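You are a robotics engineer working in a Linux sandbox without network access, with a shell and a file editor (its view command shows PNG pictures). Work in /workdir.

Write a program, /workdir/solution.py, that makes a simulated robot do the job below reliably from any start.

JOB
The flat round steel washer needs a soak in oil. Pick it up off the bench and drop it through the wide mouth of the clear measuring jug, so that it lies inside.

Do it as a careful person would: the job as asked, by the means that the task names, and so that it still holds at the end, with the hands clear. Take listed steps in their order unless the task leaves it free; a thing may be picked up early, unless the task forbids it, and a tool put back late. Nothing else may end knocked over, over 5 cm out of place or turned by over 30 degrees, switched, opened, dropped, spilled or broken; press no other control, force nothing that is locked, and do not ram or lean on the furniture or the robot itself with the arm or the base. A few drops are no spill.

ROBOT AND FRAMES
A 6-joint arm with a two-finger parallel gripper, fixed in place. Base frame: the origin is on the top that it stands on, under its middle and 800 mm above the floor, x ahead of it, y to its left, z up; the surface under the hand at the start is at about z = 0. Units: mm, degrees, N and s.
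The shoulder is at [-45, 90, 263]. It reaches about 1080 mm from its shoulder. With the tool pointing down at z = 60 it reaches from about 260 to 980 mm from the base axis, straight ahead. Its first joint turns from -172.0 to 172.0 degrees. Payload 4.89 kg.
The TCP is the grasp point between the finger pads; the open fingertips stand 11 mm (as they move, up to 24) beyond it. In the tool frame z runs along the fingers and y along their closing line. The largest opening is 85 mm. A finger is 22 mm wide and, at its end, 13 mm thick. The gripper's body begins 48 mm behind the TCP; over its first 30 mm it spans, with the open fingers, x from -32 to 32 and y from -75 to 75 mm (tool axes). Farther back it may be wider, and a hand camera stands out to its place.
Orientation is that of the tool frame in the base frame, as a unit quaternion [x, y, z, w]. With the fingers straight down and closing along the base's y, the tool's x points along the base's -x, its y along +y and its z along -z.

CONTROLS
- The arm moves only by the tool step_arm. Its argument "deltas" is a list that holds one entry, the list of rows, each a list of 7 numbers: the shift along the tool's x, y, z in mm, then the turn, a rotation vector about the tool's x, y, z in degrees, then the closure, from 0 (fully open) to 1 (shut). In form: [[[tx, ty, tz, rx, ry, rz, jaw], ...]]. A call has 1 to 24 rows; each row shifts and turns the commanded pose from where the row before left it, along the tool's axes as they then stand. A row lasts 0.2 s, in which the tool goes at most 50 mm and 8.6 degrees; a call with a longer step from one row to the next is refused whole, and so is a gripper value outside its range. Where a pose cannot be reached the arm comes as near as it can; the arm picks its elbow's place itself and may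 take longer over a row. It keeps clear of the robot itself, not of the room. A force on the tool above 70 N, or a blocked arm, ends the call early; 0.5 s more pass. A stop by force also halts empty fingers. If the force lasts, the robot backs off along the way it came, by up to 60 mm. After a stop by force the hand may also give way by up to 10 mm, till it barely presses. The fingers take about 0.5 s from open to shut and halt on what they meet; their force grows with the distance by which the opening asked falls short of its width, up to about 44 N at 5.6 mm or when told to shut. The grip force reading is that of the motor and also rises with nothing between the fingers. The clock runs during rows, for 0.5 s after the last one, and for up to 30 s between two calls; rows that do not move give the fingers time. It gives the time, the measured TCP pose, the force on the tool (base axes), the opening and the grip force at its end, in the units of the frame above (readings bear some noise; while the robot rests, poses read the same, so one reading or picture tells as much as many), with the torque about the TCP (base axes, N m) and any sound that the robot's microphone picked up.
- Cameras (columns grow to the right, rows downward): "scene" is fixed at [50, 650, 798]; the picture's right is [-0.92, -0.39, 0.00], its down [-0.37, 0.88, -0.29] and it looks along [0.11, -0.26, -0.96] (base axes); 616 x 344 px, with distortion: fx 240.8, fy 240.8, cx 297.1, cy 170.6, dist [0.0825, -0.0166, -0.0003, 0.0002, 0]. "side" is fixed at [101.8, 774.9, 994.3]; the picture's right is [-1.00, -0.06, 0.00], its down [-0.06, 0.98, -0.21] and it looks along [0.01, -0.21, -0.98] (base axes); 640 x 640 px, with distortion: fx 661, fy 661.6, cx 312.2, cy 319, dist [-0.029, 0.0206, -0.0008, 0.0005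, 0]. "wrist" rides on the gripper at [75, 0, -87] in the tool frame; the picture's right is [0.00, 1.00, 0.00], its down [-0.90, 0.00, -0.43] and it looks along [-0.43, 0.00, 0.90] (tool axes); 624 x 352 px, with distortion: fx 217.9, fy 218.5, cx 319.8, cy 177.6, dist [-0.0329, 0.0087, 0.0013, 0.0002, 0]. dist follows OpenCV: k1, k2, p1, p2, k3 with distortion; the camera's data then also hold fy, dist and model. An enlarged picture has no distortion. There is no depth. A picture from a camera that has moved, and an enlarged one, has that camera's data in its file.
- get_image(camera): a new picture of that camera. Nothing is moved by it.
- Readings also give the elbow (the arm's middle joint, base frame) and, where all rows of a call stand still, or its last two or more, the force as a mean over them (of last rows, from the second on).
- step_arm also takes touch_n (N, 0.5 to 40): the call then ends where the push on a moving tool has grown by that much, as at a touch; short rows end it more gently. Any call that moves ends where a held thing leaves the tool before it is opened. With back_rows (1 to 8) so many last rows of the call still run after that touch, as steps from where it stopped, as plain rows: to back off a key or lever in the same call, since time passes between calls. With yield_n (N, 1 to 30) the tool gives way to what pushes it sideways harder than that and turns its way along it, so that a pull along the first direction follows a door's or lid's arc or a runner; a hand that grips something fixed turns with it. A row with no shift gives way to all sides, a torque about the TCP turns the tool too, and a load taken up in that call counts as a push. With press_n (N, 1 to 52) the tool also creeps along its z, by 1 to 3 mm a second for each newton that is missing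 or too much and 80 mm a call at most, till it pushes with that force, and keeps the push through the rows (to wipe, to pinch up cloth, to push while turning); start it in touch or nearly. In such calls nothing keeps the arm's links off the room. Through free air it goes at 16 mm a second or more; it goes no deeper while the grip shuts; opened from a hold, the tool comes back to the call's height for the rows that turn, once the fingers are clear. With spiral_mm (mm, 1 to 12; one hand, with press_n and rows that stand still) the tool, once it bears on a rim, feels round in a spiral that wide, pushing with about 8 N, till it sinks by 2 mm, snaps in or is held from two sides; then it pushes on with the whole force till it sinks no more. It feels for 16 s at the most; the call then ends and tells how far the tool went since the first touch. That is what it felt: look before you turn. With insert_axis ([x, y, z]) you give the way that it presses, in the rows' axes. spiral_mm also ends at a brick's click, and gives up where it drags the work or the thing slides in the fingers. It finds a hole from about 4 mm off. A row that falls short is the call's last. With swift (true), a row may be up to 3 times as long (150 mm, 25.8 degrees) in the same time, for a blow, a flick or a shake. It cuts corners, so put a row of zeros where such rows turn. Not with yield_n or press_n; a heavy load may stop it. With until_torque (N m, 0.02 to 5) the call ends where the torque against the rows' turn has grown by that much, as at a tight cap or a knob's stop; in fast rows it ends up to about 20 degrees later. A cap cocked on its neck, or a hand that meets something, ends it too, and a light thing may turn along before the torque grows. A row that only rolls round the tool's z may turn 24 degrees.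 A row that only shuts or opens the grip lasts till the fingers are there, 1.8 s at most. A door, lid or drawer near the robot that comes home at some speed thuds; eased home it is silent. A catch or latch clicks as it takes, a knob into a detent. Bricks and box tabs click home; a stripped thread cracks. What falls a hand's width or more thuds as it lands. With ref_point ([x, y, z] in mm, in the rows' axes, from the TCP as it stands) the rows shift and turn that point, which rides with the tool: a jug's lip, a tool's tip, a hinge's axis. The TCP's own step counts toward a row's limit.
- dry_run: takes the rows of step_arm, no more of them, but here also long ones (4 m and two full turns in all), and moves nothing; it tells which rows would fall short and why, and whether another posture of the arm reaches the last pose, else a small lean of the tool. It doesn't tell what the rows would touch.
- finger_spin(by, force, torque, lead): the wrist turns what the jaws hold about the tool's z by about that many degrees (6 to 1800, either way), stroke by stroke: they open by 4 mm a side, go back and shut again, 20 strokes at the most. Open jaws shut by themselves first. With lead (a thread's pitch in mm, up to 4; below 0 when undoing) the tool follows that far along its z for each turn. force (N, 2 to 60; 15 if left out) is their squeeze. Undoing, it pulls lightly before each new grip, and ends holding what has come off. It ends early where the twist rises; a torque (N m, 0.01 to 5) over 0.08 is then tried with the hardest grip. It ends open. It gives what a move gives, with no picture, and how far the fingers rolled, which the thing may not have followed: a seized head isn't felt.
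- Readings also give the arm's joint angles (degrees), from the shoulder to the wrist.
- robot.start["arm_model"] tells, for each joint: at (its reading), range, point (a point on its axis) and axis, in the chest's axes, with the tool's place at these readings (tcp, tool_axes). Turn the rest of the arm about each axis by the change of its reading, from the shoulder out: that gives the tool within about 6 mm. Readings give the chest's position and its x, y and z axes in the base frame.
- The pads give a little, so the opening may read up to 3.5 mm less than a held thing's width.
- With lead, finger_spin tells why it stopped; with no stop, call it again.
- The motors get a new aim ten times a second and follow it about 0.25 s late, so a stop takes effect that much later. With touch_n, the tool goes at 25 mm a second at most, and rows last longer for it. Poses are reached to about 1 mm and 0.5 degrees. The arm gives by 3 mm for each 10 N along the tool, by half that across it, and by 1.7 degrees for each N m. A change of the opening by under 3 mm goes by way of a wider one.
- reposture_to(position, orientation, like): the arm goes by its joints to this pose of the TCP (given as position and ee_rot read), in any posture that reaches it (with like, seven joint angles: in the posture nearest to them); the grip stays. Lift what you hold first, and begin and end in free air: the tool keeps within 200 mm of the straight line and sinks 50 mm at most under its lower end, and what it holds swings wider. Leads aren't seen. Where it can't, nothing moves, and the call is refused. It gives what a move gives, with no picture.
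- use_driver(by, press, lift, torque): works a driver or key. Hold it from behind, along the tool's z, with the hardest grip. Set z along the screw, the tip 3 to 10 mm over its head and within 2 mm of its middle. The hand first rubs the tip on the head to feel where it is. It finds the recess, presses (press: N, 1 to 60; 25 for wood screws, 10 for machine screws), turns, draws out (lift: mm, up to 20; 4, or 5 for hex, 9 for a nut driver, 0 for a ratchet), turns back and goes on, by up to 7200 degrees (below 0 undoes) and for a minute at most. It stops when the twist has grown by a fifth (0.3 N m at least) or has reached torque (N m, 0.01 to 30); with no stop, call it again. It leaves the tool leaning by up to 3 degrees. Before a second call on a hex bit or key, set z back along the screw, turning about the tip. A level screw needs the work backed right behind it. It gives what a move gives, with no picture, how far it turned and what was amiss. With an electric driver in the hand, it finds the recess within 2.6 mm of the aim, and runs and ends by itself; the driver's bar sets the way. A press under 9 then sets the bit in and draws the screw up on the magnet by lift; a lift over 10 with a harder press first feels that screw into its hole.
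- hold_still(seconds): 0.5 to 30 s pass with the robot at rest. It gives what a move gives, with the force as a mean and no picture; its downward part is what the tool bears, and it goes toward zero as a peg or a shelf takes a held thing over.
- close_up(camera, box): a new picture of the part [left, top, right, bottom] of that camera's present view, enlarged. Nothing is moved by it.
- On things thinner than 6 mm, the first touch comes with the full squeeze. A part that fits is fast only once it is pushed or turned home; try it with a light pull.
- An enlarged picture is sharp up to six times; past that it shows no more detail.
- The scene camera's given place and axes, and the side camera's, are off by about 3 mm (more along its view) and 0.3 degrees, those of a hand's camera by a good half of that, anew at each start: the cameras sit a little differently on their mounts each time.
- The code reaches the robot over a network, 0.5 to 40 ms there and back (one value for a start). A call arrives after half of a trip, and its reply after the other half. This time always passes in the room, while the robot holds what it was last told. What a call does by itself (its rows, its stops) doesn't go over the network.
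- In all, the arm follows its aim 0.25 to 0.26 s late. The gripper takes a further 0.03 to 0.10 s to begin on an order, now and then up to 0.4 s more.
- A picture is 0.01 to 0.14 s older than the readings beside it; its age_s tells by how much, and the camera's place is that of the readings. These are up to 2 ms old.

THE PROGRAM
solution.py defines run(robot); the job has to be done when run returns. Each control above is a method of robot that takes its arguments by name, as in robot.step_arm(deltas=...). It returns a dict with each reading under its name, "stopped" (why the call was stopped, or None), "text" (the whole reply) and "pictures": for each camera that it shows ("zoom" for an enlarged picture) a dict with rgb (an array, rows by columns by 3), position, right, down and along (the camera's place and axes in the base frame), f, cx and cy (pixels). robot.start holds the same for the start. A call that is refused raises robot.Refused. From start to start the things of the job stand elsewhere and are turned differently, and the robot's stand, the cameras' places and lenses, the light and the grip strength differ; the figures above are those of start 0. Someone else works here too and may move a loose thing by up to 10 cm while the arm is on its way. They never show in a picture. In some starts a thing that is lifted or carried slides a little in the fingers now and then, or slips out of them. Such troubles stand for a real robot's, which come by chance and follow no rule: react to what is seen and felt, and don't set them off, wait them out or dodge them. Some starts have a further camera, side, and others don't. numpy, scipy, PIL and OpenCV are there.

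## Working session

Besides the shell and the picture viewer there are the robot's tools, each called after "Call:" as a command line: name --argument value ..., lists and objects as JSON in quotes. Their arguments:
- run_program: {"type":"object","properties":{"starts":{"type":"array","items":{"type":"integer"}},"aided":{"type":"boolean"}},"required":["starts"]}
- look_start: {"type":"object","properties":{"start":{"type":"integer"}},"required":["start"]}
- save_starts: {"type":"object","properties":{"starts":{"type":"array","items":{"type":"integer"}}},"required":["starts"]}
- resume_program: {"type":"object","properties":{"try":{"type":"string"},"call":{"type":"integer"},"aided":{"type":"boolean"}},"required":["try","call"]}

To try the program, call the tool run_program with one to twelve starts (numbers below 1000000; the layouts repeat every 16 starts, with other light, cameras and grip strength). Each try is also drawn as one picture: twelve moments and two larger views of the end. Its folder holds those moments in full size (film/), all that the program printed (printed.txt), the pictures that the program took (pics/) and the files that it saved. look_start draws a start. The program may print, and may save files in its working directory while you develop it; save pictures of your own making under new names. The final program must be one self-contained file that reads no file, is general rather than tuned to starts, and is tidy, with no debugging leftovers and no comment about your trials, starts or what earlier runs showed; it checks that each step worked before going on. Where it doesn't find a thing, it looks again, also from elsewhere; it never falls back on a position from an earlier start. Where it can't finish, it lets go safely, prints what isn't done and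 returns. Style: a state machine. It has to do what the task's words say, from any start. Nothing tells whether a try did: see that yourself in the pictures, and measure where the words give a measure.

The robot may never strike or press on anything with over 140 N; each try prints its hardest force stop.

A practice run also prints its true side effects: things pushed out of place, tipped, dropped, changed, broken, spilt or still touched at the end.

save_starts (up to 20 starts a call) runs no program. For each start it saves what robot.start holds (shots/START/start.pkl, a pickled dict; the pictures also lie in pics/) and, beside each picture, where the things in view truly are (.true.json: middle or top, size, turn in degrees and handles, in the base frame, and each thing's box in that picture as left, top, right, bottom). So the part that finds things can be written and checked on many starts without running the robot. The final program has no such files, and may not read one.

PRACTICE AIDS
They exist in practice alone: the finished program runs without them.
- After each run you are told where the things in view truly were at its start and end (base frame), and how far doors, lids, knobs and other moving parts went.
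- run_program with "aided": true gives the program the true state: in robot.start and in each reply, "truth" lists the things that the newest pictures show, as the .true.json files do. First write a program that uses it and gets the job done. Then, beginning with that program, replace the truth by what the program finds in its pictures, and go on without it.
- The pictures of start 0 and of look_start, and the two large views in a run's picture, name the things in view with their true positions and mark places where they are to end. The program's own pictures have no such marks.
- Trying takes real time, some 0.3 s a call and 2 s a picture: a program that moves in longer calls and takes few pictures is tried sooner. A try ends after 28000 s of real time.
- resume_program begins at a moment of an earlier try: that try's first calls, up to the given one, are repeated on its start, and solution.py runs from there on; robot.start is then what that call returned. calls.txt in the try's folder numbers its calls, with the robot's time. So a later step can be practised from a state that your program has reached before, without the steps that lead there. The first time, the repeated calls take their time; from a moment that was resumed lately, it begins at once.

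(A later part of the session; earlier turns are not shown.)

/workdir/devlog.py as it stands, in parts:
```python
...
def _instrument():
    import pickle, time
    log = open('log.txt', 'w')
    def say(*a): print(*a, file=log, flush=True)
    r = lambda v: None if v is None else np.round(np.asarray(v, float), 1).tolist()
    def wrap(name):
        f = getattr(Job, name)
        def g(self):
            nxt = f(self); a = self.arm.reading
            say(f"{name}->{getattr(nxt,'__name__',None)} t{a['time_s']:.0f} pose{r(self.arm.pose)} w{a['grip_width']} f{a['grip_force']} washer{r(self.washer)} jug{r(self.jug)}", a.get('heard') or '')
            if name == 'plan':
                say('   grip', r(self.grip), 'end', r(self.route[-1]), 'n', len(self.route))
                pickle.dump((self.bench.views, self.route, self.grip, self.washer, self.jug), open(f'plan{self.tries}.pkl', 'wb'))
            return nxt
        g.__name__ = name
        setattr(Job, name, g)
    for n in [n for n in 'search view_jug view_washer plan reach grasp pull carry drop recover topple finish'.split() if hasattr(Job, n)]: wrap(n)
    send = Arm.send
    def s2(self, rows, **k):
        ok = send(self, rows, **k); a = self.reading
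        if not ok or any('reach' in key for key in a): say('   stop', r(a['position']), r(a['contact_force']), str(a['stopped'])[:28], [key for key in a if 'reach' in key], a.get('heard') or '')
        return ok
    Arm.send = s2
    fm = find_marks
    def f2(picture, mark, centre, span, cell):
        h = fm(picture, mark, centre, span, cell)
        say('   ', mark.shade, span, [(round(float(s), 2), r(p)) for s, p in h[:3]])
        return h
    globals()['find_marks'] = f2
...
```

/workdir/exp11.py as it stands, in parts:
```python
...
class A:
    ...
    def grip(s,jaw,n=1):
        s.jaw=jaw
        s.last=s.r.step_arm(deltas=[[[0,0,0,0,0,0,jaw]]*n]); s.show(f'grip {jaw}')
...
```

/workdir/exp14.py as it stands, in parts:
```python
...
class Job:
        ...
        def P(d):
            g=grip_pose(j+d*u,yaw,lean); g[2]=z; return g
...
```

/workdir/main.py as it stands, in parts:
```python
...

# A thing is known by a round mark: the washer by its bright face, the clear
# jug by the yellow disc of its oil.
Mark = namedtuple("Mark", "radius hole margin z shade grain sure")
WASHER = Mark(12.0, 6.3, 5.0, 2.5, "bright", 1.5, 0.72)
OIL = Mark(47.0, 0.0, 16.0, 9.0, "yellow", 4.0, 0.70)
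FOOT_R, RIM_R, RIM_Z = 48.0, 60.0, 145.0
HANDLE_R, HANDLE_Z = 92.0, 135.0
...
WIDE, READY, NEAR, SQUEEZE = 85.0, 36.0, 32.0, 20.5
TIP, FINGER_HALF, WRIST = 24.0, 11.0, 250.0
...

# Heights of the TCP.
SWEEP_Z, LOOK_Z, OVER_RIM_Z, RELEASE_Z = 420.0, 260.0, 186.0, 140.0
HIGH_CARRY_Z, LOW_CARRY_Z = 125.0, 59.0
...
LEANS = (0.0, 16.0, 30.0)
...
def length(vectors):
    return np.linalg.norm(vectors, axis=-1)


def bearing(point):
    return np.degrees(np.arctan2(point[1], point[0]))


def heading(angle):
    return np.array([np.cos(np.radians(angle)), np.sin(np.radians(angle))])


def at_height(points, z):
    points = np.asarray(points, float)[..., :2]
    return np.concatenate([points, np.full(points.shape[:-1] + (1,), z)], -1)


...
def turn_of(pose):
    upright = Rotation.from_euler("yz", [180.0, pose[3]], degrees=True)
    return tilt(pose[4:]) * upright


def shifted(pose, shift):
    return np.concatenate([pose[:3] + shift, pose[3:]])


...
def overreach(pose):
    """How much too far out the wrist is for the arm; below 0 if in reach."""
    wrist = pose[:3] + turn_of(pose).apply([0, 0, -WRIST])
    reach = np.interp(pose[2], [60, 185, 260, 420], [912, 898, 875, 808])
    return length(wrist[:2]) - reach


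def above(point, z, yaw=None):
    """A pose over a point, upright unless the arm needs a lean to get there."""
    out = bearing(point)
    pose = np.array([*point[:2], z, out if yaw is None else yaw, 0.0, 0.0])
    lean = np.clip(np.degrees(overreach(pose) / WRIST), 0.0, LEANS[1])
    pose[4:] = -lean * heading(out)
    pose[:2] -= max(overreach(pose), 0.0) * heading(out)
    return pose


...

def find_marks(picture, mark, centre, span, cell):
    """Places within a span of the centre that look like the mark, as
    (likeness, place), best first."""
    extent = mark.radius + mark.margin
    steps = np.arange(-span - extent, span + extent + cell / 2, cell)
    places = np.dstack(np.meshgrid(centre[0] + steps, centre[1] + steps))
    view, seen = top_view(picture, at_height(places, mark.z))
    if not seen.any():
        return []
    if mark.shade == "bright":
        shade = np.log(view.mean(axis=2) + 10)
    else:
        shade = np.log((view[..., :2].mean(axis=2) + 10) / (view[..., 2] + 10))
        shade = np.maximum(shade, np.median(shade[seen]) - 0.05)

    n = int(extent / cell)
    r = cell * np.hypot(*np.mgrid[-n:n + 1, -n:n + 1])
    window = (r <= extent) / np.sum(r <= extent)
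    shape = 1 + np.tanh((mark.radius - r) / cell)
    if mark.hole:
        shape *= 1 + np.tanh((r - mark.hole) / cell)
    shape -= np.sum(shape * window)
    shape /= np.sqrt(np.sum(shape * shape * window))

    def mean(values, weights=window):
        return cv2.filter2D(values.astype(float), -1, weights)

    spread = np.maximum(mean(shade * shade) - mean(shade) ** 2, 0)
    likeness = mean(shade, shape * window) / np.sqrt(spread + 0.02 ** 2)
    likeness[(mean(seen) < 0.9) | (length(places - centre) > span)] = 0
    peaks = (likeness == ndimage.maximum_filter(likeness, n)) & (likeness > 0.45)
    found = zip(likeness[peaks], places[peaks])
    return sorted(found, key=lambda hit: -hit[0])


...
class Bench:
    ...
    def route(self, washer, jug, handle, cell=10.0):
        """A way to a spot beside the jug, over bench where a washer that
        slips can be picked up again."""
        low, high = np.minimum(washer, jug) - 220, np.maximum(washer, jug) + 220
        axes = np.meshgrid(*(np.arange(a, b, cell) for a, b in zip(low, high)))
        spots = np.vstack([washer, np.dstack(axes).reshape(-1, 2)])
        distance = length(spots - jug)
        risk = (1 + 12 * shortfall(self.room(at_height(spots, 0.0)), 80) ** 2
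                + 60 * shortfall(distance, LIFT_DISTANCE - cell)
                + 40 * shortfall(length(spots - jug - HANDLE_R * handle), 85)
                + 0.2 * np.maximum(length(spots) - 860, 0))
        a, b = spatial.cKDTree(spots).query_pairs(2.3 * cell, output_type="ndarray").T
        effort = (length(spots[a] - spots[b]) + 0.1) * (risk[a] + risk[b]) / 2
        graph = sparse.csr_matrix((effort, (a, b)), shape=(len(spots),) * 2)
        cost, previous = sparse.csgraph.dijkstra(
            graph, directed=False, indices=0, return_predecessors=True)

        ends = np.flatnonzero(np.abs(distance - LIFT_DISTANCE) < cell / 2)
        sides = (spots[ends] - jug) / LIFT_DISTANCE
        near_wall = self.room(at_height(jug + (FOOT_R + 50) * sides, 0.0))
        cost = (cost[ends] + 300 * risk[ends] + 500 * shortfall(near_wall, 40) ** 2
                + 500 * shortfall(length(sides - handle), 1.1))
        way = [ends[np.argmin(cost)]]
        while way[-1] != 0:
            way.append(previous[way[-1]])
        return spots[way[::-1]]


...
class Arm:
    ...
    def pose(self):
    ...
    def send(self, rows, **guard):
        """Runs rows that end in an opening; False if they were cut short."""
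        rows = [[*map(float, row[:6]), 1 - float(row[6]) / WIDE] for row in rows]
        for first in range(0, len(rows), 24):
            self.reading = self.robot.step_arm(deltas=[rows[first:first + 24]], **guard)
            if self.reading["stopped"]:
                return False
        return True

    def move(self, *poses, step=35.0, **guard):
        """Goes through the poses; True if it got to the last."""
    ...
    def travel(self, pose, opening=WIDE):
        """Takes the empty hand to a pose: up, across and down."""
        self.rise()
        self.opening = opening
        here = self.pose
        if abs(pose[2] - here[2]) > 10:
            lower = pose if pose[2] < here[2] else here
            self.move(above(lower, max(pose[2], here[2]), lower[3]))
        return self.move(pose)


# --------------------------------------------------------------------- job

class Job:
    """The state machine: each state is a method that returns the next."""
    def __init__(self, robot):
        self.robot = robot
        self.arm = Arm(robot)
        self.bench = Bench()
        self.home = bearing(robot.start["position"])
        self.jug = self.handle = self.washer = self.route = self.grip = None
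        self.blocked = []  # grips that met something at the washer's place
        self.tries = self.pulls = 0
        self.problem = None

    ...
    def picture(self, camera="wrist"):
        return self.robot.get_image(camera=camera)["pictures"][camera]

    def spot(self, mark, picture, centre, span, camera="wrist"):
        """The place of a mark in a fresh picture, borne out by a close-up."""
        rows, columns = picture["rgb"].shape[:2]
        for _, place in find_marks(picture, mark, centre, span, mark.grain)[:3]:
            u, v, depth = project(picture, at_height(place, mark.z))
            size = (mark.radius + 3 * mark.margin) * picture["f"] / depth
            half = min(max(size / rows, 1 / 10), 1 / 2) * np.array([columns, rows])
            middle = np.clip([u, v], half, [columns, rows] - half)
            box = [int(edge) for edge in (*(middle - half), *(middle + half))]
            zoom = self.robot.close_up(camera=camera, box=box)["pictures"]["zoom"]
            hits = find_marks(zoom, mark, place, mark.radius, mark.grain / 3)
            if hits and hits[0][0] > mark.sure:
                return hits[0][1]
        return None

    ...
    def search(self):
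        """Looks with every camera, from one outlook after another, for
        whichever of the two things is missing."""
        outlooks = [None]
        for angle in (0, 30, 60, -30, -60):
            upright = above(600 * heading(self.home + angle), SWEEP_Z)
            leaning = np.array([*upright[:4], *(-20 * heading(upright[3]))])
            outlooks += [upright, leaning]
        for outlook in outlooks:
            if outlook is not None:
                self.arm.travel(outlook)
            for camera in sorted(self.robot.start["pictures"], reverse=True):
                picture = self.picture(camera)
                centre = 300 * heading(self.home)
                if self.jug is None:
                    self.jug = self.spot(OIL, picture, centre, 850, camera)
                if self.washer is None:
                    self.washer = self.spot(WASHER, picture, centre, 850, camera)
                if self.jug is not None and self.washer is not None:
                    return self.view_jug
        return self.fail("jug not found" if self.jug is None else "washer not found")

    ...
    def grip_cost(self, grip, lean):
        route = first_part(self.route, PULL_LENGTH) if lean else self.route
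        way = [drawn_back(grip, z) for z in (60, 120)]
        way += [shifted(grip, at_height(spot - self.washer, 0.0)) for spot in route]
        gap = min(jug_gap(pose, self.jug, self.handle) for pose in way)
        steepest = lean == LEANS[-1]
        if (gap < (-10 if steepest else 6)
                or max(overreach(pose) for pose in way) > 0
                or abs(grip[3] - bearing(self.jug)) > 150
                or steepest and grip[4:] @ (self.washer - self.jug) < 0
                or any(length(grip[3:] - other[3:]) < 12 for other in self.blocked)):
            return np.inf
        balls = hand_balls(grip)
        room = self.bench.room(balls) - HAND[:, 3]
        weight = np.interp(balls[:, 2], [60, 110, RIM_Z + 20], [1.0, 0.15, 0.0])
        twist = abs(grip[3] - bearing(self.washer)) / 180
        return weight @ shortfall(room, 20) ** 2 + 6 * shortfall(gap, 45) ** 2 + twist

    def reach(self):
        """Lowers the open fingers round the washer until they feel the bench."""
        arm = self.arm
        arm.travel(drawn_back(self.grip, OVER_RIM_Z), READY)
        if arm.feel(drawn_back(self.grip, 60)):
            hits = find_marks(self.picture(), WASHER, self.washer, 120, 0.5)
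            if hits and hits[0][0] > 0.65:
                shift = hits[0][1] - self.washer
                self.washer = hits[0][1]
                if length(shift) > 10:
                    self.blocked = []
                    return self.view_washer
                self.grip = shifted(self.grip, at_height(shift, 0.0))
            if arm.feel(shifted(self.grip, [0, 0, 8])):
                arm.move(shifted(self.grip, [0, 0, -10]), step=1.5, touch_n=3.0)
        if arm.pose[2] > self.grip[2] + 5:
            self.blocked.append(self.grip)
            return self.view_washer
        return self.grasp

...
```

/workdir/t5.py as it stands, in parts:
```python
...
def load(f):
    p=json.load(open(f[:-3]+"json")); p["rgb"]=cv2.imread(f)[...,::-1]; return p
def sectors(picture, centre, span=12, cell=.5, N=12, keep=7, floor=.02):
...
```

```bash
cd /workdir && cat > t6.py <<'EOF'
from t5 import *
data=[]
for f in sorted(glob.glob('runs/022_*/zooms.pkl')):
    data+=[(f[5:16],)+d for d in pickle.load(open(f,'rb'))]
for f in sorted(glob.glob('runs/01[349]_start*/pics/*_zoom.png')):
    p=load(f); c=np.array(p['position']); h,w=p['rgb'].shape[:2]
    d=np.array(p['along'])+(w/2-p['cx'])/p['f']*np.array(p['right'])+(h/2-p['cy'])/p['f']*np.array(p['down'])
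    pl=(c+d*(2.5-c[2])/d[2])[:2]
    late='019_start27' in f and int(f.split('/')[-1][:3])>=117
    if late: data.append(('occ'+f[-12:-9]+' z%d'%c[2],p,pl,0,M.length(pl-[192,636])<20)); continue
    hh=M.find_marks(p,M.WASHER,pl,12,.5)
    if hh and hh[0][0]>.7: data.append((f[5:17]+f[-12:-9],p,pl,0,True))
pickle.dump(data,open('v/zdata.pkl','wb')); print(len(data))
from multiprocessing import Pool
def ev(a):
    kw=dict(zip(('N','keep','floor'),a))
    s=np.array([sectors(d[1],d[2],**kw)[0] for d in data]); t=np.array([d[4] for d in data]); occ=np.array([d[0].startswith('occ') for d in data]); near=np.array([d[1]['position'][2]<400 for d in data])
    return a,'plain',np.sort(s[t&~occ])[:4].round(2),'occ',np.sort(s[t&occ&near])[:4].round(2),'false',np.sort(s[~t])[::-1][:7].round(2)
with Pool(6) as P:
    for r in P.map(ev,[(12,7,.02),(12,8,.02),(12,6,.02),(12,7,.04),(12,7,.06),(8,5,.02),(8,5,.04),(8,4,.04),(6,4,.04),(16,9,.04)]): print(*r)
EOF
nproc; python3 t6.py
```

```text
2
266
(12, 7, 0.02) plain [0.81 0.85 0.85 0.88] occ [0.78 0.78 0.86 0.88] false [0.72 0.72 0.72 0.72 0.72 0.7  0.67]
(12, 8, 0.02) plain [0.81 0.84 0.85 0.87] occ [0.76 0.76 0.8  0.84] false [0.68 0.68 0.68 0.68 0.67 0.65 0.63]
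(12, 6, 0.02) plain [0.81 0.86 0.86 0.89] occ [0.79 0.79 0.89 0.91] false [0.77 0.75 0.74 0.74 0.74 0.72 0.72]
(12, 7, 0.04) plain [0.8  0.85 0.85 0.88] occ [0.77 0.77 0.86 0.88] false [0.72 0.68 0.68 0.68 0.67 0.65 0.64]
(12, 7, 0.06) plain [0.79 0.84 0.84 0.86] occ [0.77 0.77 0.85 0.87] false [0.72 0.63 0.63 0.63 0.61 0.61 0.6 ]
(8, 5, 0.02) plain [0.8  0.84 0.85 0.87] occ [0.75 0.75 0.8  0.85] false [0.71 0.66 0.66 0.66 0.66 0.64 0.61]
(8, 5, 0.04) plain [0.8  0.84 0.84 0.86] occ [0.74 0.75 0.79 0.85] false [0.71 0.63 0.63 0.62 0.62 0.59 0.59]
(8, 4, 0.04) plain [0.8  0.85 0.85 0.86] occ [0.77 0.78 0.87 0.89] false [0.75 0.67 0.66 0.66 0.66 0.65 0.64]
(6, 4, 0.04) plain [0.79 0.83 0.84 0.84] occ [0.69 0.7  0.75 0.81] false [0.67 0.59 0.59 0.59 0.58 0.56 0.56]
(16, 9, 0.04) plain [0.81 0.85 0.85 0.88] occ [0.79 0.79 0.88 0.89] false [0.75 0.69 0.69 0.69 0.68 0.66 0.65]
```

```bash
cd /workdir && cat > t7.py <<'EOF'
from t5 import *
data=pickle.load(open('v/zdata.pkl','rb'))
e=[];S=[]
for name,z,pl,s0,t in data:
    s,p=sectors(z,pl,N=12,keep=8,floor=.04); S.append(s)
    if t and not name.startswith('occ'):
        h=M.find_marks(z,M.WASHER,pl,12,.5); e.append((round(float(M.length(h[0][1]-p)),1),round(h[0][0],2),round(s,2),name,round(z['position'][2])))
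print(sorted(e)[::-1][:10], np.mean([x[0] for x in e]))
S=np.array(S);t=np.array([d[4] for d in data]);print(np.sort(S[t])[:12].round(2),np.sort(S[~t])[::-1][:6].round(2))
print([d[0] for d,s in zip(data,S) if not d[4] and s>.62])
EOF
python3 t7.py
```

```text
[(0.7, np.float64(0.96), np.float64(0.96), '014_start29/018', 345), (0.7, np.float64(0.92), np.float64(0.93), '022_start12', 486), (0.5, np.float64(0.96), np.float64(0.96), '014_start26/120', 348), (0.5, np.float64(0.96), np.float64(0.96), '014_start23/121', 346), (0.5, np.float64(0.95), np.float64(0.96), '019_start26/085', 348), (0.5, np.float64(0.95), np.float64(0.96), '014_start26/089', 347), (0.5, np.float64(0.95), np.float64(0.95), '019_start26/105', 348), (0.5, np.float64(0.95), np.float64(0.95), '019_start20/167', 346), (0.5, np.float64(0.95), np.float64(0.95), '014_start23/014', 345), (0.5, np.float64(0.94), np.float64(0.95), '019_start26/315', 348)] 0.08142857142857143
[0.66 0.66 0.67 0.67 0.75 0.76 0.76 0.78 0.8  0.8  0.84 0.84] [0.68 0.64 0.64 0.64 0.63 0.6 ]
['022_start9/', 'occ131 z346', 'occ144 z506', 'occ155 z476', 'occ191 z798']
```

```bash
cd /workdir && grep -h -A1 'the held t' runs/01[3-9]_*/log.txt | grep -v '^--' | cut -c1-130 | awk 'NR%2==0{print $1,$(NF>0?9:9),$10,$11,$NF}' | sed 's/washer.*//' | awk '{print $1,$2,$3}' | sort | uniq -c | sort -rn | head -40; grep -n -B3 -A3 'the held t' runs/019_start27/log.txt | cut -c1-170 | head -30
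```

```text
      9 stop in row
      5 pull->view_  
      1 carry->recover w20.0 f0.1
      1 carry->recover w19.9 f0.0
      1 27.0 moved 11
      1 27.0 22 the
      1 14.0 moved -1
      1 14.0 5 the
      1 14.0 14 the
60-reach->grasp t143 pose[117.4, 686.1, 23.2, 50.3, -0.3, 0.0] w36.2 f0.0 washer[117.2, 685.8] jug[204.2, 795.8] 
61-grasp->carry t147 pose[117.1, 686.1, 23.9, 50.4, 0.0, 0.0] w23.5 f14.1 washer[117.2, 685.8] jug[204.2, 795.8] 
62-carry->drop t153 pose[116.0, 683.6, 186.7, 49.9, -0.1, -0.0] w23.2 f13.1 washer[117.2, 685.8] jug[204.2, 795.8] 
63:   stop [131.0, 702.3, 185.9] [0.3, -0.2, 0.0] stopped in row 7: the held t [] thud
64-drop->recover t154 pose[131.0, 702.3, 185.9, 49.9, 0.0, -0.1] w19.3 f0.0 washer[117.2, 685.8] jug[204.2, 795.8] thud
65-recover->view_washer t155 pose[131.0, 702.3, 185.9, 49.9, 0.0, -0.1] w35.8 f0.1 washer[131.0, 702.3] jug[204.2, 795.8] 
66-    bright 250 [(0.55, [191.0, 634.8])]
```

```bash
cd /workdir && for f in runs/01[349]_*/log.txt; do grep -v '^    ' $f | grep -A2 'the held t' | grep -v '^--' | sed 's/washer\[.*//' | cut -c1-120 | awk '/the held/{printf "\n%s %s %s %s |",$2,$3,$4,$NF} !/the held/{printf " %s %s %s;",$1,$9,$10}'; done | cut -c1-150
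```

```text
[595.9, 431.6, 57.5] [] | carry->recover w20.0 f0.1; recover->view_washer w36.2 f0.1;
[27.3, 737.8, 75.8] [] | carry->recover w19.9 f0.0; recover->view_washer w35.8 f0.0;
[68.0, 740.9, 27.4] [] | pull->view_washer w36.5 f0.0; view_washer->plan w85.4 f0.0;
[67.0, 739.3, 27.2] [] | pull->view_washer w36.4 f0.0; view_washer->plan w85.3 f0.1;
[66.5, 735.5, 29.4] [] | pull->view_washer w35.9 f0.2; view_washer->plan w85.0 f0.0;
[67.1, 734.5, 28.1] [] | pull->view_washer w36.4 f0.0; view_washer->plan w85.4 f0.1;
[70.8, 839.1, 28.8] [] | pull->view_washer w36.1 f0.1; view_washer->plan w85.3 f0.1;
[386.2, 501.4, 58.6] [] | carry->recover w20.6 f0.0; recover->view_washer w36.4 f0.1;
[626.8, 491.1, 185.4] thud | drop->recover w20.3 f0.1; recover->view_washer w36.4 f0.0;
[607.6, 469.4, 186.9] thud | drop->recover w19.9 f0.0; recover->view_washer w36.3 f0.0;
[580.5, 460.8, 113.8] [] | carry->recover w19.8 f0.1; recover->view_washer w36.2 f0.1;
[111.7, 764.7, 59.5] [] | carry->recover w20.1 f0.1; recover->view_washer w36.0 f0.1;
[120.7, 798.0, 186.2] thud | drop->recover w20.3 f0.1; recover->view_washer w36.4 f0.0;
[181.8, 805.6, 185.5] thud | drop->recover w19.4 f0.1; recover->view_washer w36.6 f0.0;
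[169.0, 801.3, 187.1] thud | drop->recover w20.2 f0.1; recover->view_washer w36.2 f0.2;
[131.0, 702.3, 185.9] thud | drop->recover w19.3 f0.0; recover->view_washer w35.8 f0.1;
```

```bash
cd /workdir && for f in runs/01[349]_*/log.txt; do grep -v '^    ' $f | grep -A1 '   stop' | grep -v '^--' | grep -B1 -E '^(carry->drop|drop->view)' | sed "s/washer\[.*//; s|^|${f:5:12} |" | cut -c1-140; done | grep -v -- '--$' | head -20; grep -h 'the held' -r runs/019_start27/calls.txt | head -3; python3 brief.py 'runs/019_start27'
```

```text
019_start20/    stop [579.0, 497.7, 24.1] [0.0, 0.3, 0.1] stopped in row 8: the force  [] 
019_start20/ drop->view_washer t153 pose[578.2, 496.6, 187.3, 112.5, -0.4, -0.3] w36.3 f0.0 
019_start26/    stop [105.9, 766.4, 131.9] [1.0, 0.8, 0.2] stopped in row 13: the held  [] 
019_start26/ drop->view_washer t130 pose[106.1, 766.2, 185.5, 123.5, 0.0, 0.3] w36.6 f0.1 
019_start27/    stop [102.8, 689.1, 146.6] [-0.6, -0.4, 0.8] stopped in row 11: the held  [] thud
019_start27/ carry->drop t41 pose[102.8, 689.1, 146.6, -1.3, -0.0, -0.3] w23.5 f0.5 
== runs/019_start27
searcht0 J[204,795] W[102,519] 
 G [102,519,24,-1,-0,0] end [102,689] grasp w24.0 f13.6 STOP[102,689,146][-0,-0,0] the held  [] thud carry>dro(thud) drop>rec W[105,685] 
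 G [105,685,24,91,0,-0] end [105,685] grasp w23.2 f14.1 carry>dro STOP[132,714,187][-0,0,-0] the held  [] thud drop>rec W[129,714] 
 G [132,718,26,49,-10,-12] end [119,684] grasp w23.7 f11.1 pull>vie W[117,685] 
 G [117,685,24,50,-0,-0] end [117,685] grasp w23.5 f14.1 carry>dro STOP[131,702,185][0,-0,0] the held t []thud drop>rec(thud) WNone>search STOP[96,436,419][0,-0,-0]   stop [96,43 STOP[96,436,419][-0,-0,0]   stop [96,43 STOP[96,436,419][0,-0,0]   stop [96,43 searcht232
```

```bash
cd /workdir && python3 - <<'EOF'
s=open('main.py').read()
def rep(a,b):
    global s
    assert s.count(a)==1,(s.count(a),a)
    s=s.replace(a,b)
rep('''# A thing is known by a round mark: the washer by its bright face, the clear
# jug by the yellow disc of its oil.
Mark = namedtuple("Mark", "radius hole margin z shade grain sure")
WASHER = Mark(12.0, 6.3, 5.0, 2.5, "bright", 1.5, 0.72)
OIL = Mark(47.0, 0.0, 16.0, 9.0, "yellow", 4.0, 0.70)
''','''# A thing is known by a round mark: the washer by its bright face, the clear
# jug by the yellow disc of its oil. So many twelfths of it may be hidden.
Mark = namedtuple("Mark", "radius hole margin z shade grain hidden sure")
WASHER = Mark(12.0, 6.3, 5.0, 2.5, "bright", 1.5, 4, 0.72)
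OIL = Mark(47.0, 0.0, 16.0, 9.0, "yellow", 4.0, 0, 0.70)
''')
rep('''    """How much too far out the wrist is for the arm; below 0 if in reach."""
    wrist = pose[:3] + turn_of(pose).apply([0, 0, -WRIST])
    reach = np.interp(pose[2], [60, 185, 260, 420], [912, 898, 875, 808])
    return length(wrist[:2]) - reach
''','''    """How much too far out the wrist is for the arm; below 0 if too far in."""
    wrist = length((pose[:3] + turn_of(pose).apply([0, 0, -WRIST]))[:2])
    near, far = (np.interp(pose[2], REACH_Z, limit) for limit in (REACH_IN, REACH_OUT))
    return wrist - np.clip(wrist, near, far)


def within_reach(pose):
    return shifted(pose, at_height(-overreach(pose) * heading(bearing(pose)), 0.0))
''')
rep('''    lean = np.clip(np.degrees(overreach(pose) / WRIST), 0.0, LEANS[1])
    pose[4:] = -lean * heading(out)
    pose[:2] -= max(overreach(pose), 0.0) * heading(out)
    return pose
''','''    lean = np.clip(np.degrees(overreach(pose) / WRIST), -LEANS[1], LEANS[1])
    pose[4:] = -lean * heading(out)
    return within_reach(pose)
''')
rep('''# Heights of the TCP.
''','''# How near to the base and how far from it the wrist can go, by the TCP's height.
REACH_Z = (60, 185, 260, 420)
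REACH_IN = (355, 360, 390, 430)
REACH_OUT = (912, 898, 875, 808)

# Heights of the TCP.
''')
rep('''def find_marks(picture, mark, centre, span, cell):
    """Places within a span of the centre that look like the mark, as
    (likeness, place), best first."""
''','''def find_marks(picture, mark, centre, span, cell, hidden=0):
    """Places within a span of the centre that look like the mark but for
    some hidden twelfths, as (likeness, place), best first."""
''')
a=s.index('    n = int(extent / cell)'); b=s.index('    peaks = (likeness')
s=s[:a]+'''    n = int(extent / cell)
    y, x = cell * np.mgrid[-n:n + 1, -n:n + 1]
    r = np.hypot(x, y)
    shape = 1 + np.tanh((mark.radius - r) / cell)
    if mark.hole:
        shape *= 1 + np.tanh((r - mark.hole) / cell)
    windows = [(r <= extent) * 1.0]
    if hidden:
        windows = [windows[0] * (x * dx + y * dy > 0.92 * r) * (r > 2) / (r + 0.1)
                   for dx, dy in heading(np.arange(0, 360, 30)).T]
    parts = [correlation(shade, shape, window) for window in windows]
    likeness = np.sort(parts, axis=0)[hidden:].mean(axis=0)
    shown = ndimage.uniform_filter(seen * 1.0, int(2 * mark.radius / cell))
    likeness[(shown < 0.95) | (length(places - centre) > span)] = 0
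'''+s[b:]
rep('''def find_marks(picture''','''def correlation(values, shape, window):
    """How well the values round each cell follow a shape within a window.
    What is too faint to tell from noise counts for little."""
    window = window / window.sum()
    shape = shape - np.sum(shape * window)
    shape /= np.sqrt(np.sum(shape * shape * window))
    spread = cv2.filter2D(values ** 2, -1, window) - cv2.filter2D(values, -1, window) ** 2
    return cv2.filter2D(values, -1, shape * window) / np.sqrt(np.abs(spread) + 0.03 ** 2)


def find_marks(picture''')
rep('''hits = find_marks(zoom, mark, place, mark.radius, mark.grain / 3)''','''hits = find_marks(zoom, mark, place, mark.radius, mark.grain / 3, mark.hidden)''')
rep('''                + 0.2 * np.maximum(length(spots) - 860, 0))''','''                + 0.2 * np.abs(length(spots) - np.clip(length(spots), 410, 860)))''')
rep('''            if self.reading["stopped"]:
                return False
        return True
''','''            if self.reading["stopped"] or "out of reach" in self.reading["text"]:
                if self.opening == SQUEEZE:  # emptied fingers take a moment to shut
                    self.reading = self.robot.hold_still(seconds=0.5)
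                return False
        return True
''')
rep('''        return self.move(pose)


# ---''','''        way = np.linspace(self.pose, pose, 8)[1:-1]
        return self.move(*map(within_reach, way), pose)


# ---''')
rep('''        for angle in (0, 30, 60, -30, -60):''','''        for angle in (0, 30, 60, -30, -60):''')
rep('''                or max(overreach(pose) for pose in way) > 0
                or abs(grip[3] - bearing(self.jug)) > 150
''','''                or any(overreach(pose) for pose in way)
                or abs(grip[3] - bearing(route[-1] if lean else self.jug)) > 150
''')
rep('''            hits = find_marks(self.picture(), WASHER, self.washer, 120, 0.5)
            if hits and hits[0][0] > 0.65:
                shift = hits[0][1] - self.washer
                self.washer = hits[0][1]
''','''            washer = self.spot(WASHER, self.picture(), self.washer, 120)
            if washer is not None:
                shift, self.washer = washer - self.washer, washer
''')
open('main.py','w').write(s)
d=open('devlog.py').read()
d=d.replace("def f2(picture, mark, centre, span, cell):","def f2(picture, mark, centre, span, cell, hidden=0):").replace("fm(picture, mark, centre, span, cell)","fm(picture, mark, centre, span, cell, hidden)")
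open('devlog.py','w').write(d)
EOF
cat > t8.py <<'EOF'
import pickle,numpy as np,main as M,time,json,glob
data=pickle.load(open('v/zdata.pkl','rb'))
t0=time.time()
S=np.array([(M.find_marks(z,M.WASHER,pl,12,.5,4) or [(0,)])[0][0] for n,z,pl,s0,t in data]);t=np.array([d[4] for d in data]);print(np.sort(S[t])[:12].round(2),np.sort(S[~t])[::-1][:6].round(2),(time.time()-t0)/len(data))
# coarse stage on the start pictures
W=[];J=[]
for i in range(16):
    s=pickle.load(open(f'shots/{i}/start.pkl','rb'))
    for cam,p in s['pictures'].items():
        d=json.load(open(glob.glob(f'shots/{i}/pics/*{cam}.true.json')[0])); d=d if isinstance(d,list) else d['things']; T={x['name']:x for x in d}
        c=300*M.heading(M.bearing(s['position']))
        for name,mark,L,tol in (('washer',M.WASHER,W,15),('measuring jug',M.OIL,J,35)):
            if name in T:
                h=M.find_marks(p,mark,c,850,mark.grain)
                k=[j for j,x in enumerate(h) if M.length(x[1]-T[name]['centre'][:2])<tol]
                L.append(f"{i}{cam[:2]}:{k[0]}/{h[k[0]][0]:.2f}" if k else f"{i}{cam[:2]}:-")
print(*W);print(*J)
EOF
python3 t8.py
```

```text
[0.66 0.67 0.67 0.67 0.76 0.76 0.76 0.79 0.8  0.8  0.84 0.84] [0.68 0.66 0.66 0.66 0.66 0.63] 0.10838543920588672
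0sc:0/0.93 0wr:- 0si:0/0.94 1sc:- 1wr:- 1si:0/0.95 2sc:- 2wr:0/0.93 2si:0/0.80 3sc:0/0.92 3wr:- 3si:0/0.94 4sc:0/0.90 4wr:0/0.93 4si:0/0.97 5sc:0/0.94 5wr:0/0.96 5si:0/0.93 6sc:0/0.90 6wr:0/0.92 6si:0/0.94 7sc:0/0.94 7wr:0/0.92 7si:0/0.95 8sc:0/0.96 8wr:0/0.94 8si:0/0.94 9sc:- 9wr:0/0.94 9si:0/0.96 10sc:- 10wr:0/0.95 10si:0/0.95 11sc:0/0.93 11wr:0/0.92 11si:0/0.96 12sc:0/0.56 12wr:0/0.92 12si:0/0.95 13sc:0/0.94 13wr:0/0.94 13si:0/0.92 14sc:0/0.95 14wr:0/0.94 14si:0/0.96 15sc:- 15wr:0/0.95 15si:0/0.93
0sc:0/0.90 0wr:0/0.85 0si:0/0.96 1sc:0/0.69 1wr:0/0.60 1si:0/0.95 2sc:0/0.83 2wr:0/0.81 2si:0/0.91 3sc:0/0.93 3wr:- 3si:0/0.96 4sc:0/0.81 4wr:0/0.78 4si:0/0.91 5sc:- 5wr:0/0.58 5si:0/0.94 6sc:0/0.82 6wr:- 6si:0/0.88 7sc:0/0.78 7wr:0/0.88 7si:0/0.93 8sc:0/0.91 8wr:0/0.84 8si:0/0.86 9sc:- 9wr:0/0.84 9si:0/0.97 10sc:0/0.77 10wr:0/0.77 10si:0/0.90 11sc:0/0.80 11wr:- 11si:0/0.92 12sc:- 12wr:- 12si:0/0.92 13sc:0/0.86 13wr:0/0.88 13si:0/0.95 14sc:0/0.92 14wr:0/0.83 14si:0/0.94 15sc:- 15wr:0/0.93 15si:0/0.90
```

```bash
cd /workdir && python3 - <<'EOF'
s=open('main.py').read()
s=s.replace('''            for camera in sorted(self.robot.start["pictures"], reverse=True):
''','''            for camera in self.cameras:
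''').replace('''        self.home = bearing(robot.start["position"])
''','''        self.cameras = sorted(robot.start["pictures"], reverse=True)
        self.home = bearing(robot.start["position"])
''')
open('main.py','w').write(s)
EOF
cat > res27.py <<'EOF'


def run(robot):
    job = Job(robot); job.cameras = ['wrist', 'side', 'scene']
    job.jug = np.array([204., 796]); job.washer = np.array([131., 702]); job.arm.opening = READY
    first = job.search; job.search = lambda: (setattr(job, 'search', first), job.view_jug)[1]
    job.run()
EOF
cat main.py devlog.py res27.py > solution.py; sed -n 103,116p runs/019_start27/calls.txt
```

```text
103 170.7 s get_image
104 170.8 s close_up
105 170.8 s get_image
106 172.2 s close_up
107 172.3 s close_up
108 172.3 s close_up
109 172.4 s get_image
110 173.8 s close_up
111 173.9 s close_up
112 173.9 s close_up
113 174.0 s get_image
114 175.4 s close_up
115 175.4 s close_up
116 177.0 s step_arm
```

Call:
resume_program --try "019_start27" --call 103

```text
start 27: the program ran to its end; ended at 249 s after 53 calls; force stops 0; side effects: none; picture: runs/023_start27/film.png
truly, at the start (base frame, mm): washer middle [104.0, 520.0, 1.0], turned 120.0 degrees; measuring jug middle [213.0, 784.0, 73.0], turned -57.0 degrees; lid thumb screw middle [315.0, 485.0, 69.0], turned -94.0 degrees; lid thumb screw middle [204.0, 493.0, 69.0], turned -94.0 degrees; module lid middle [265.0, 570.0, 70.0], turned -94.0 degrees; lid thumb screw middle [327.0, 647.0, 69.0], turned -94.0 degrees; lid thumb screw middle [215.0, 655.0, 69.0], turned -94.0 degrees; electronic module middle [253.0, 571.0, 30.0], turned -94.0 degrees; red nest clamp middle [310.0, 121.0, 222.0], turned to 95.0 degrees (shut -2.0, open 95.0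); bolt middle [40.0, 490.0, 9.0], turned -90.0 degrees; ink pad middle [510.0, 485.0, 8.0], turned -90.0 degrees
truly, at the end (base frame, mm): washer middle [198.0, 809.0, 5.0], turned 125.0 degrees; measuring jug middle [214.0, 786.0, 73.0], turned -58.0 degrees; lid thumb screw middle [215.0, 655.0, 69.0], turned -94.0 degrees; lid thumb screw middle [327.0, 647.0, 69.0], turned -94.0 degrees; module lid middle [265.0, 570.0, 70.0], turned -94.0 degrees; lid thumb screw middle [466.0, 896.0, 69.0], turned -66.0 degrees; electronic module middle [253.0, 571.0, 30.0], turned -94.0 degrees; lid thumb screw middle [204.0, 493.0, 69.0], turned -94.0 degrees; lid thumb screw middle [532.0, 748.0, 69.0], turned -66.0 degrees; lid thumb screw middle [315.0, 485.0, 69.0], turned -94.0 degrees; module lid middle [550.0, 845.0, 70.0], turned -66.0 degrees; electronic module middle [539.0, 840.0, 30.0], turned -66.0 degrees; lid thumb screw middle [568.0, 942.0, 69.0], turned -66.0 degrees
truly, parts that move: red nest clamp turns from -2 (shut) to 95 (open) degrees: 95 at the start, 95 to 95 on the way, 95 at the end; left bench drawer slides from 0 (shut) to 360 (open) mm: 0 at the start, 0 to 0 on the way, 0 at the end
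Done: the washer lies in the jug.
```

```bash
cd /workdir && python3 brief.py 'runs/023_start27'; grep -v '^    ' runs/023_start27/log.txt | cut -c1-140 | head -14
```

```text
== runs/023_start27
J[206,799] W[145,733] 
 G [144,732,26,38,-23,-18] end [115,693] grasp w23.1 f14.2 pull>vie W[113,695] 
 G [113,695,24,50,-0,-0] end [103,695] grasp w23.7 f13.4 carry>dro STOP[207,800,168][0,-0,0]   stop [207,8 drop>vie W[196,810]>finish
view_jug->view_washer t174 pose[203.8, 796.9, 259.6, 75.3, -0.3, 0.0] w85.3 f0.0 washer[131.0, 702.0] jug[206.3, 799.7] 
view_washer->plan t176 pose[130.3, 701.7, 259.7, 79.6, 0.1, -0.2] w85.3 f0.0 washer[145.0, 733.5] jug[206.3, 799.7] 
plan->reach t176 pose[130.3, 701.7, 259.7, 79.6, 0.1, -0.2] w85.3 f0.0 washer[145.0, 733.5] jug[206.3, 799.7] 
   grip [144.2, 732.9, 26.3, 38.8, -23.4, -18.8] end [115.0, 693.5] n 5
   stop [144.7, 734.3, 25.6] [0.5, 0.5, -0.1] stopped in row 8: the force  [] 
reach->grasp t191 pose[144.7, 734.3, 25.6, 38.8, -23.3, -18.9] w35.5 f0.0 washer[145.0, 734.5] jug[206.3, 799.7] 
grasp->pull t201 pose[143.7, 734.7, 26.3, 39.2, -23.2, -19.3] w23.1 f14.2 washer[145.0, 734.5] jug[206.3, 799.7] 
pull->view_washer t205 pose[113.6, 694.5, 30.6, 39.2, -23.1, -19.2] w36.4 f0.0 washer[115.0, 694.4] jug[206.3, 799.7] 
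view_washer->plan t210 pose[116.8, 695.1, 259.3, 80.3, 0.0, 0.2] w85.3 f0.0 washer[113.0, 695.4] jug[206.3, 799.7] 
plan->reach t210 pose[116.8, 695.1, 259.3, 80.3, 0.0, 0.2] w85.3 f0.0 washer[113.0, 695.4] jug[206.3, 799.7] 
   grip [113.0, 695.4, 24.0, 50.8, -0.0, -0.0] end [103.0, 695.4] n 2
   stop [114.0, 697.2, 22.9] [0.3, -0.1, 0.0] stopped in row 8: the force  [] 
reach->grasp t224 pose[114.0, 697.2, 22.9, 50.6, 0.2, 0.2] w36.0 f0.1 washer[113.5, 696.9] jug[206.3, 799.7] 
grasp->carry t228 pose[113.7, 697.3, 24.0, 50.6, 0.1, 0.0] w23.7 f13.4 washer[113.5, 696.9] jug[206.3, 799.7] 
```

```bash
cd /workdir && grep -v '^    ' runs/023_start27/log.txt | cut -c1-170 | tail -6; tail -14 runs/023_start27/calls.txt
```

```text
grasp->carry t228 pose[113.7, 697.3, 24.0, 50.6, 0.1, 0.0] w23.7 f13.4 washer[113.5, 696.9] jug[206.3, 799.7] 
carry->drop t234 pose[103.3, 695.5, 187.4, 51.0, 0.0, 0.0] w23.7 f16.2 washer[113.5, 696.9] jug[206.3, 799.7] 
   stop [207.1, 800.1, 168.1] [0.1, -0.6, 0.6] None [] 
drop->view_washer t244 pose[207.1, 800.1, 168.0, 50.6, 0.1, 0.0] w32.4 f0.0 washer[207.3, 800.7] jug[207.3, 800.7] 
view_washer->finish t247 pose[208.1, 801.2, 260.0, 75.5, -0.1, -0.1] w85.0 f0.0 washer[196.3, 810.2] jug[207.3, 800.7] 
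finish->None t249 pose[208.5, 801.6, 300.3, 75.5, 0.1, -0.1] w85.0 f0.0 washer[196.3, 810.2] jug[207.3, 800.7] 
143 240.6 s step_arm
144 240.6 s get_image
145 240.6 s close_up
146 242.3 s step_arm
147 243.3 s hold_still
148 244.2 s step_arm
149 245.0 s step_arm
150 246.1 s step_arm
151 247.4 s step_arm
152 247.4 s get_image
153 247.5 s close_up
154 247.6 s close_up
155 248.6 s step_arm
156 249.3 s step_arm
```

```bash
cd /workdir && for d in runs/014_start*; do ls $d/pics | grep -c '000_side'; done | tr '\n' ' '; python3 - <<'EOF'
d=open('devlog.py').read()
a=d.index("    send = Arm.send"); b=d.index("    fm = find_marks")
d=d[:a]+'''    init = Arm.__init__
    def i2(self, robot):
        init(self, robot); step = robot.step_arm
        class R:
            def __getattr__(s, k): return getattr(robot, k)
            def step_arm(s, **k):
                a = step(**k)
                if a['stopped'] or 'out of reach' in a['text']: say('   stop', r(a['position']), r(a['contact_force']), str(a['stopped'] or 'x: out of reach')[:32], a.get('heard') or '')
                return a
        self.robot = R(); say('    cams', list(robot.start['pictures']))
    Arm.__init__ = i2
'''+d[b:]
open('devlog.py','w').write(d)
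EOF
cp main.py main_v3.py; cat main.py devlog.py > solution.py
```

```text
2 2 2 2 2 2 2 2 2 2 2 2 
```

Call:
save_starts --starts '[1001,2002,3003,4004,5005,6006,7007,8008,9009,10010,50011,90012]'

```text
shots/1001: start.pkl, pics/000_scene.true.json, pics/000_wrist.true.json, pics/000_side.true.json
shots/2002: start.pkl, pics/000_scene.true.json, pics/000_wrist.true.json, pics/000_side.true.json
shots/3003: start.pkl, pics/000_scene.true.json, pics/000_wrist.true.json, pics/000_side.true.json
shots/4004: start.pkl, pics/000_scene.true.json, pics/000_wrist.true.json, pics/000_side.true.json
shots/5005: start.pkl, pics/000_scene.true.json, pics/000_wrist.true.json, pics/000_side.true.json
shots/6006: start.pkl, pics/000_scene.true.json, pics/000_wrist.true.json, pics/000_side.true.json
shots/7007: start.pkl, pics/000_scene.true.json, pics/000_wrist.true.json, pics/000_side.true.json
shots/8008: start.pkl, pics/000_scene.true.json, pics/000_wrist.true.json, pics/000_side.true.json
shots/9009: start.pkl, pics/000_scene.true.json, pics/000_wrist.true.json, pics/000_side.true.json
shots/10010: start.pkl, pics/000_scene.true.json, pics/000_wrist.true.json, pics/000_side.true.json
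shots/50011: start.pkl, pics/000_scene.true.json, pics/000_wrist.true.json, pics/000_side.true.json
shots/90012: start.pkl, pics/000_scene.true.json, pics/000_wrist.true.json, pics/000_side.true.json
```

```bash
cd /workdir && cat > noside.py <<'EOF'


def run(robot):
    job = Job(robot); job.cameras = [c for c in job.cameras if c != 'side']
    job.run()
EOF
cat main.py devlog.py noside.py > solution.py
```

```text
(no output)
```

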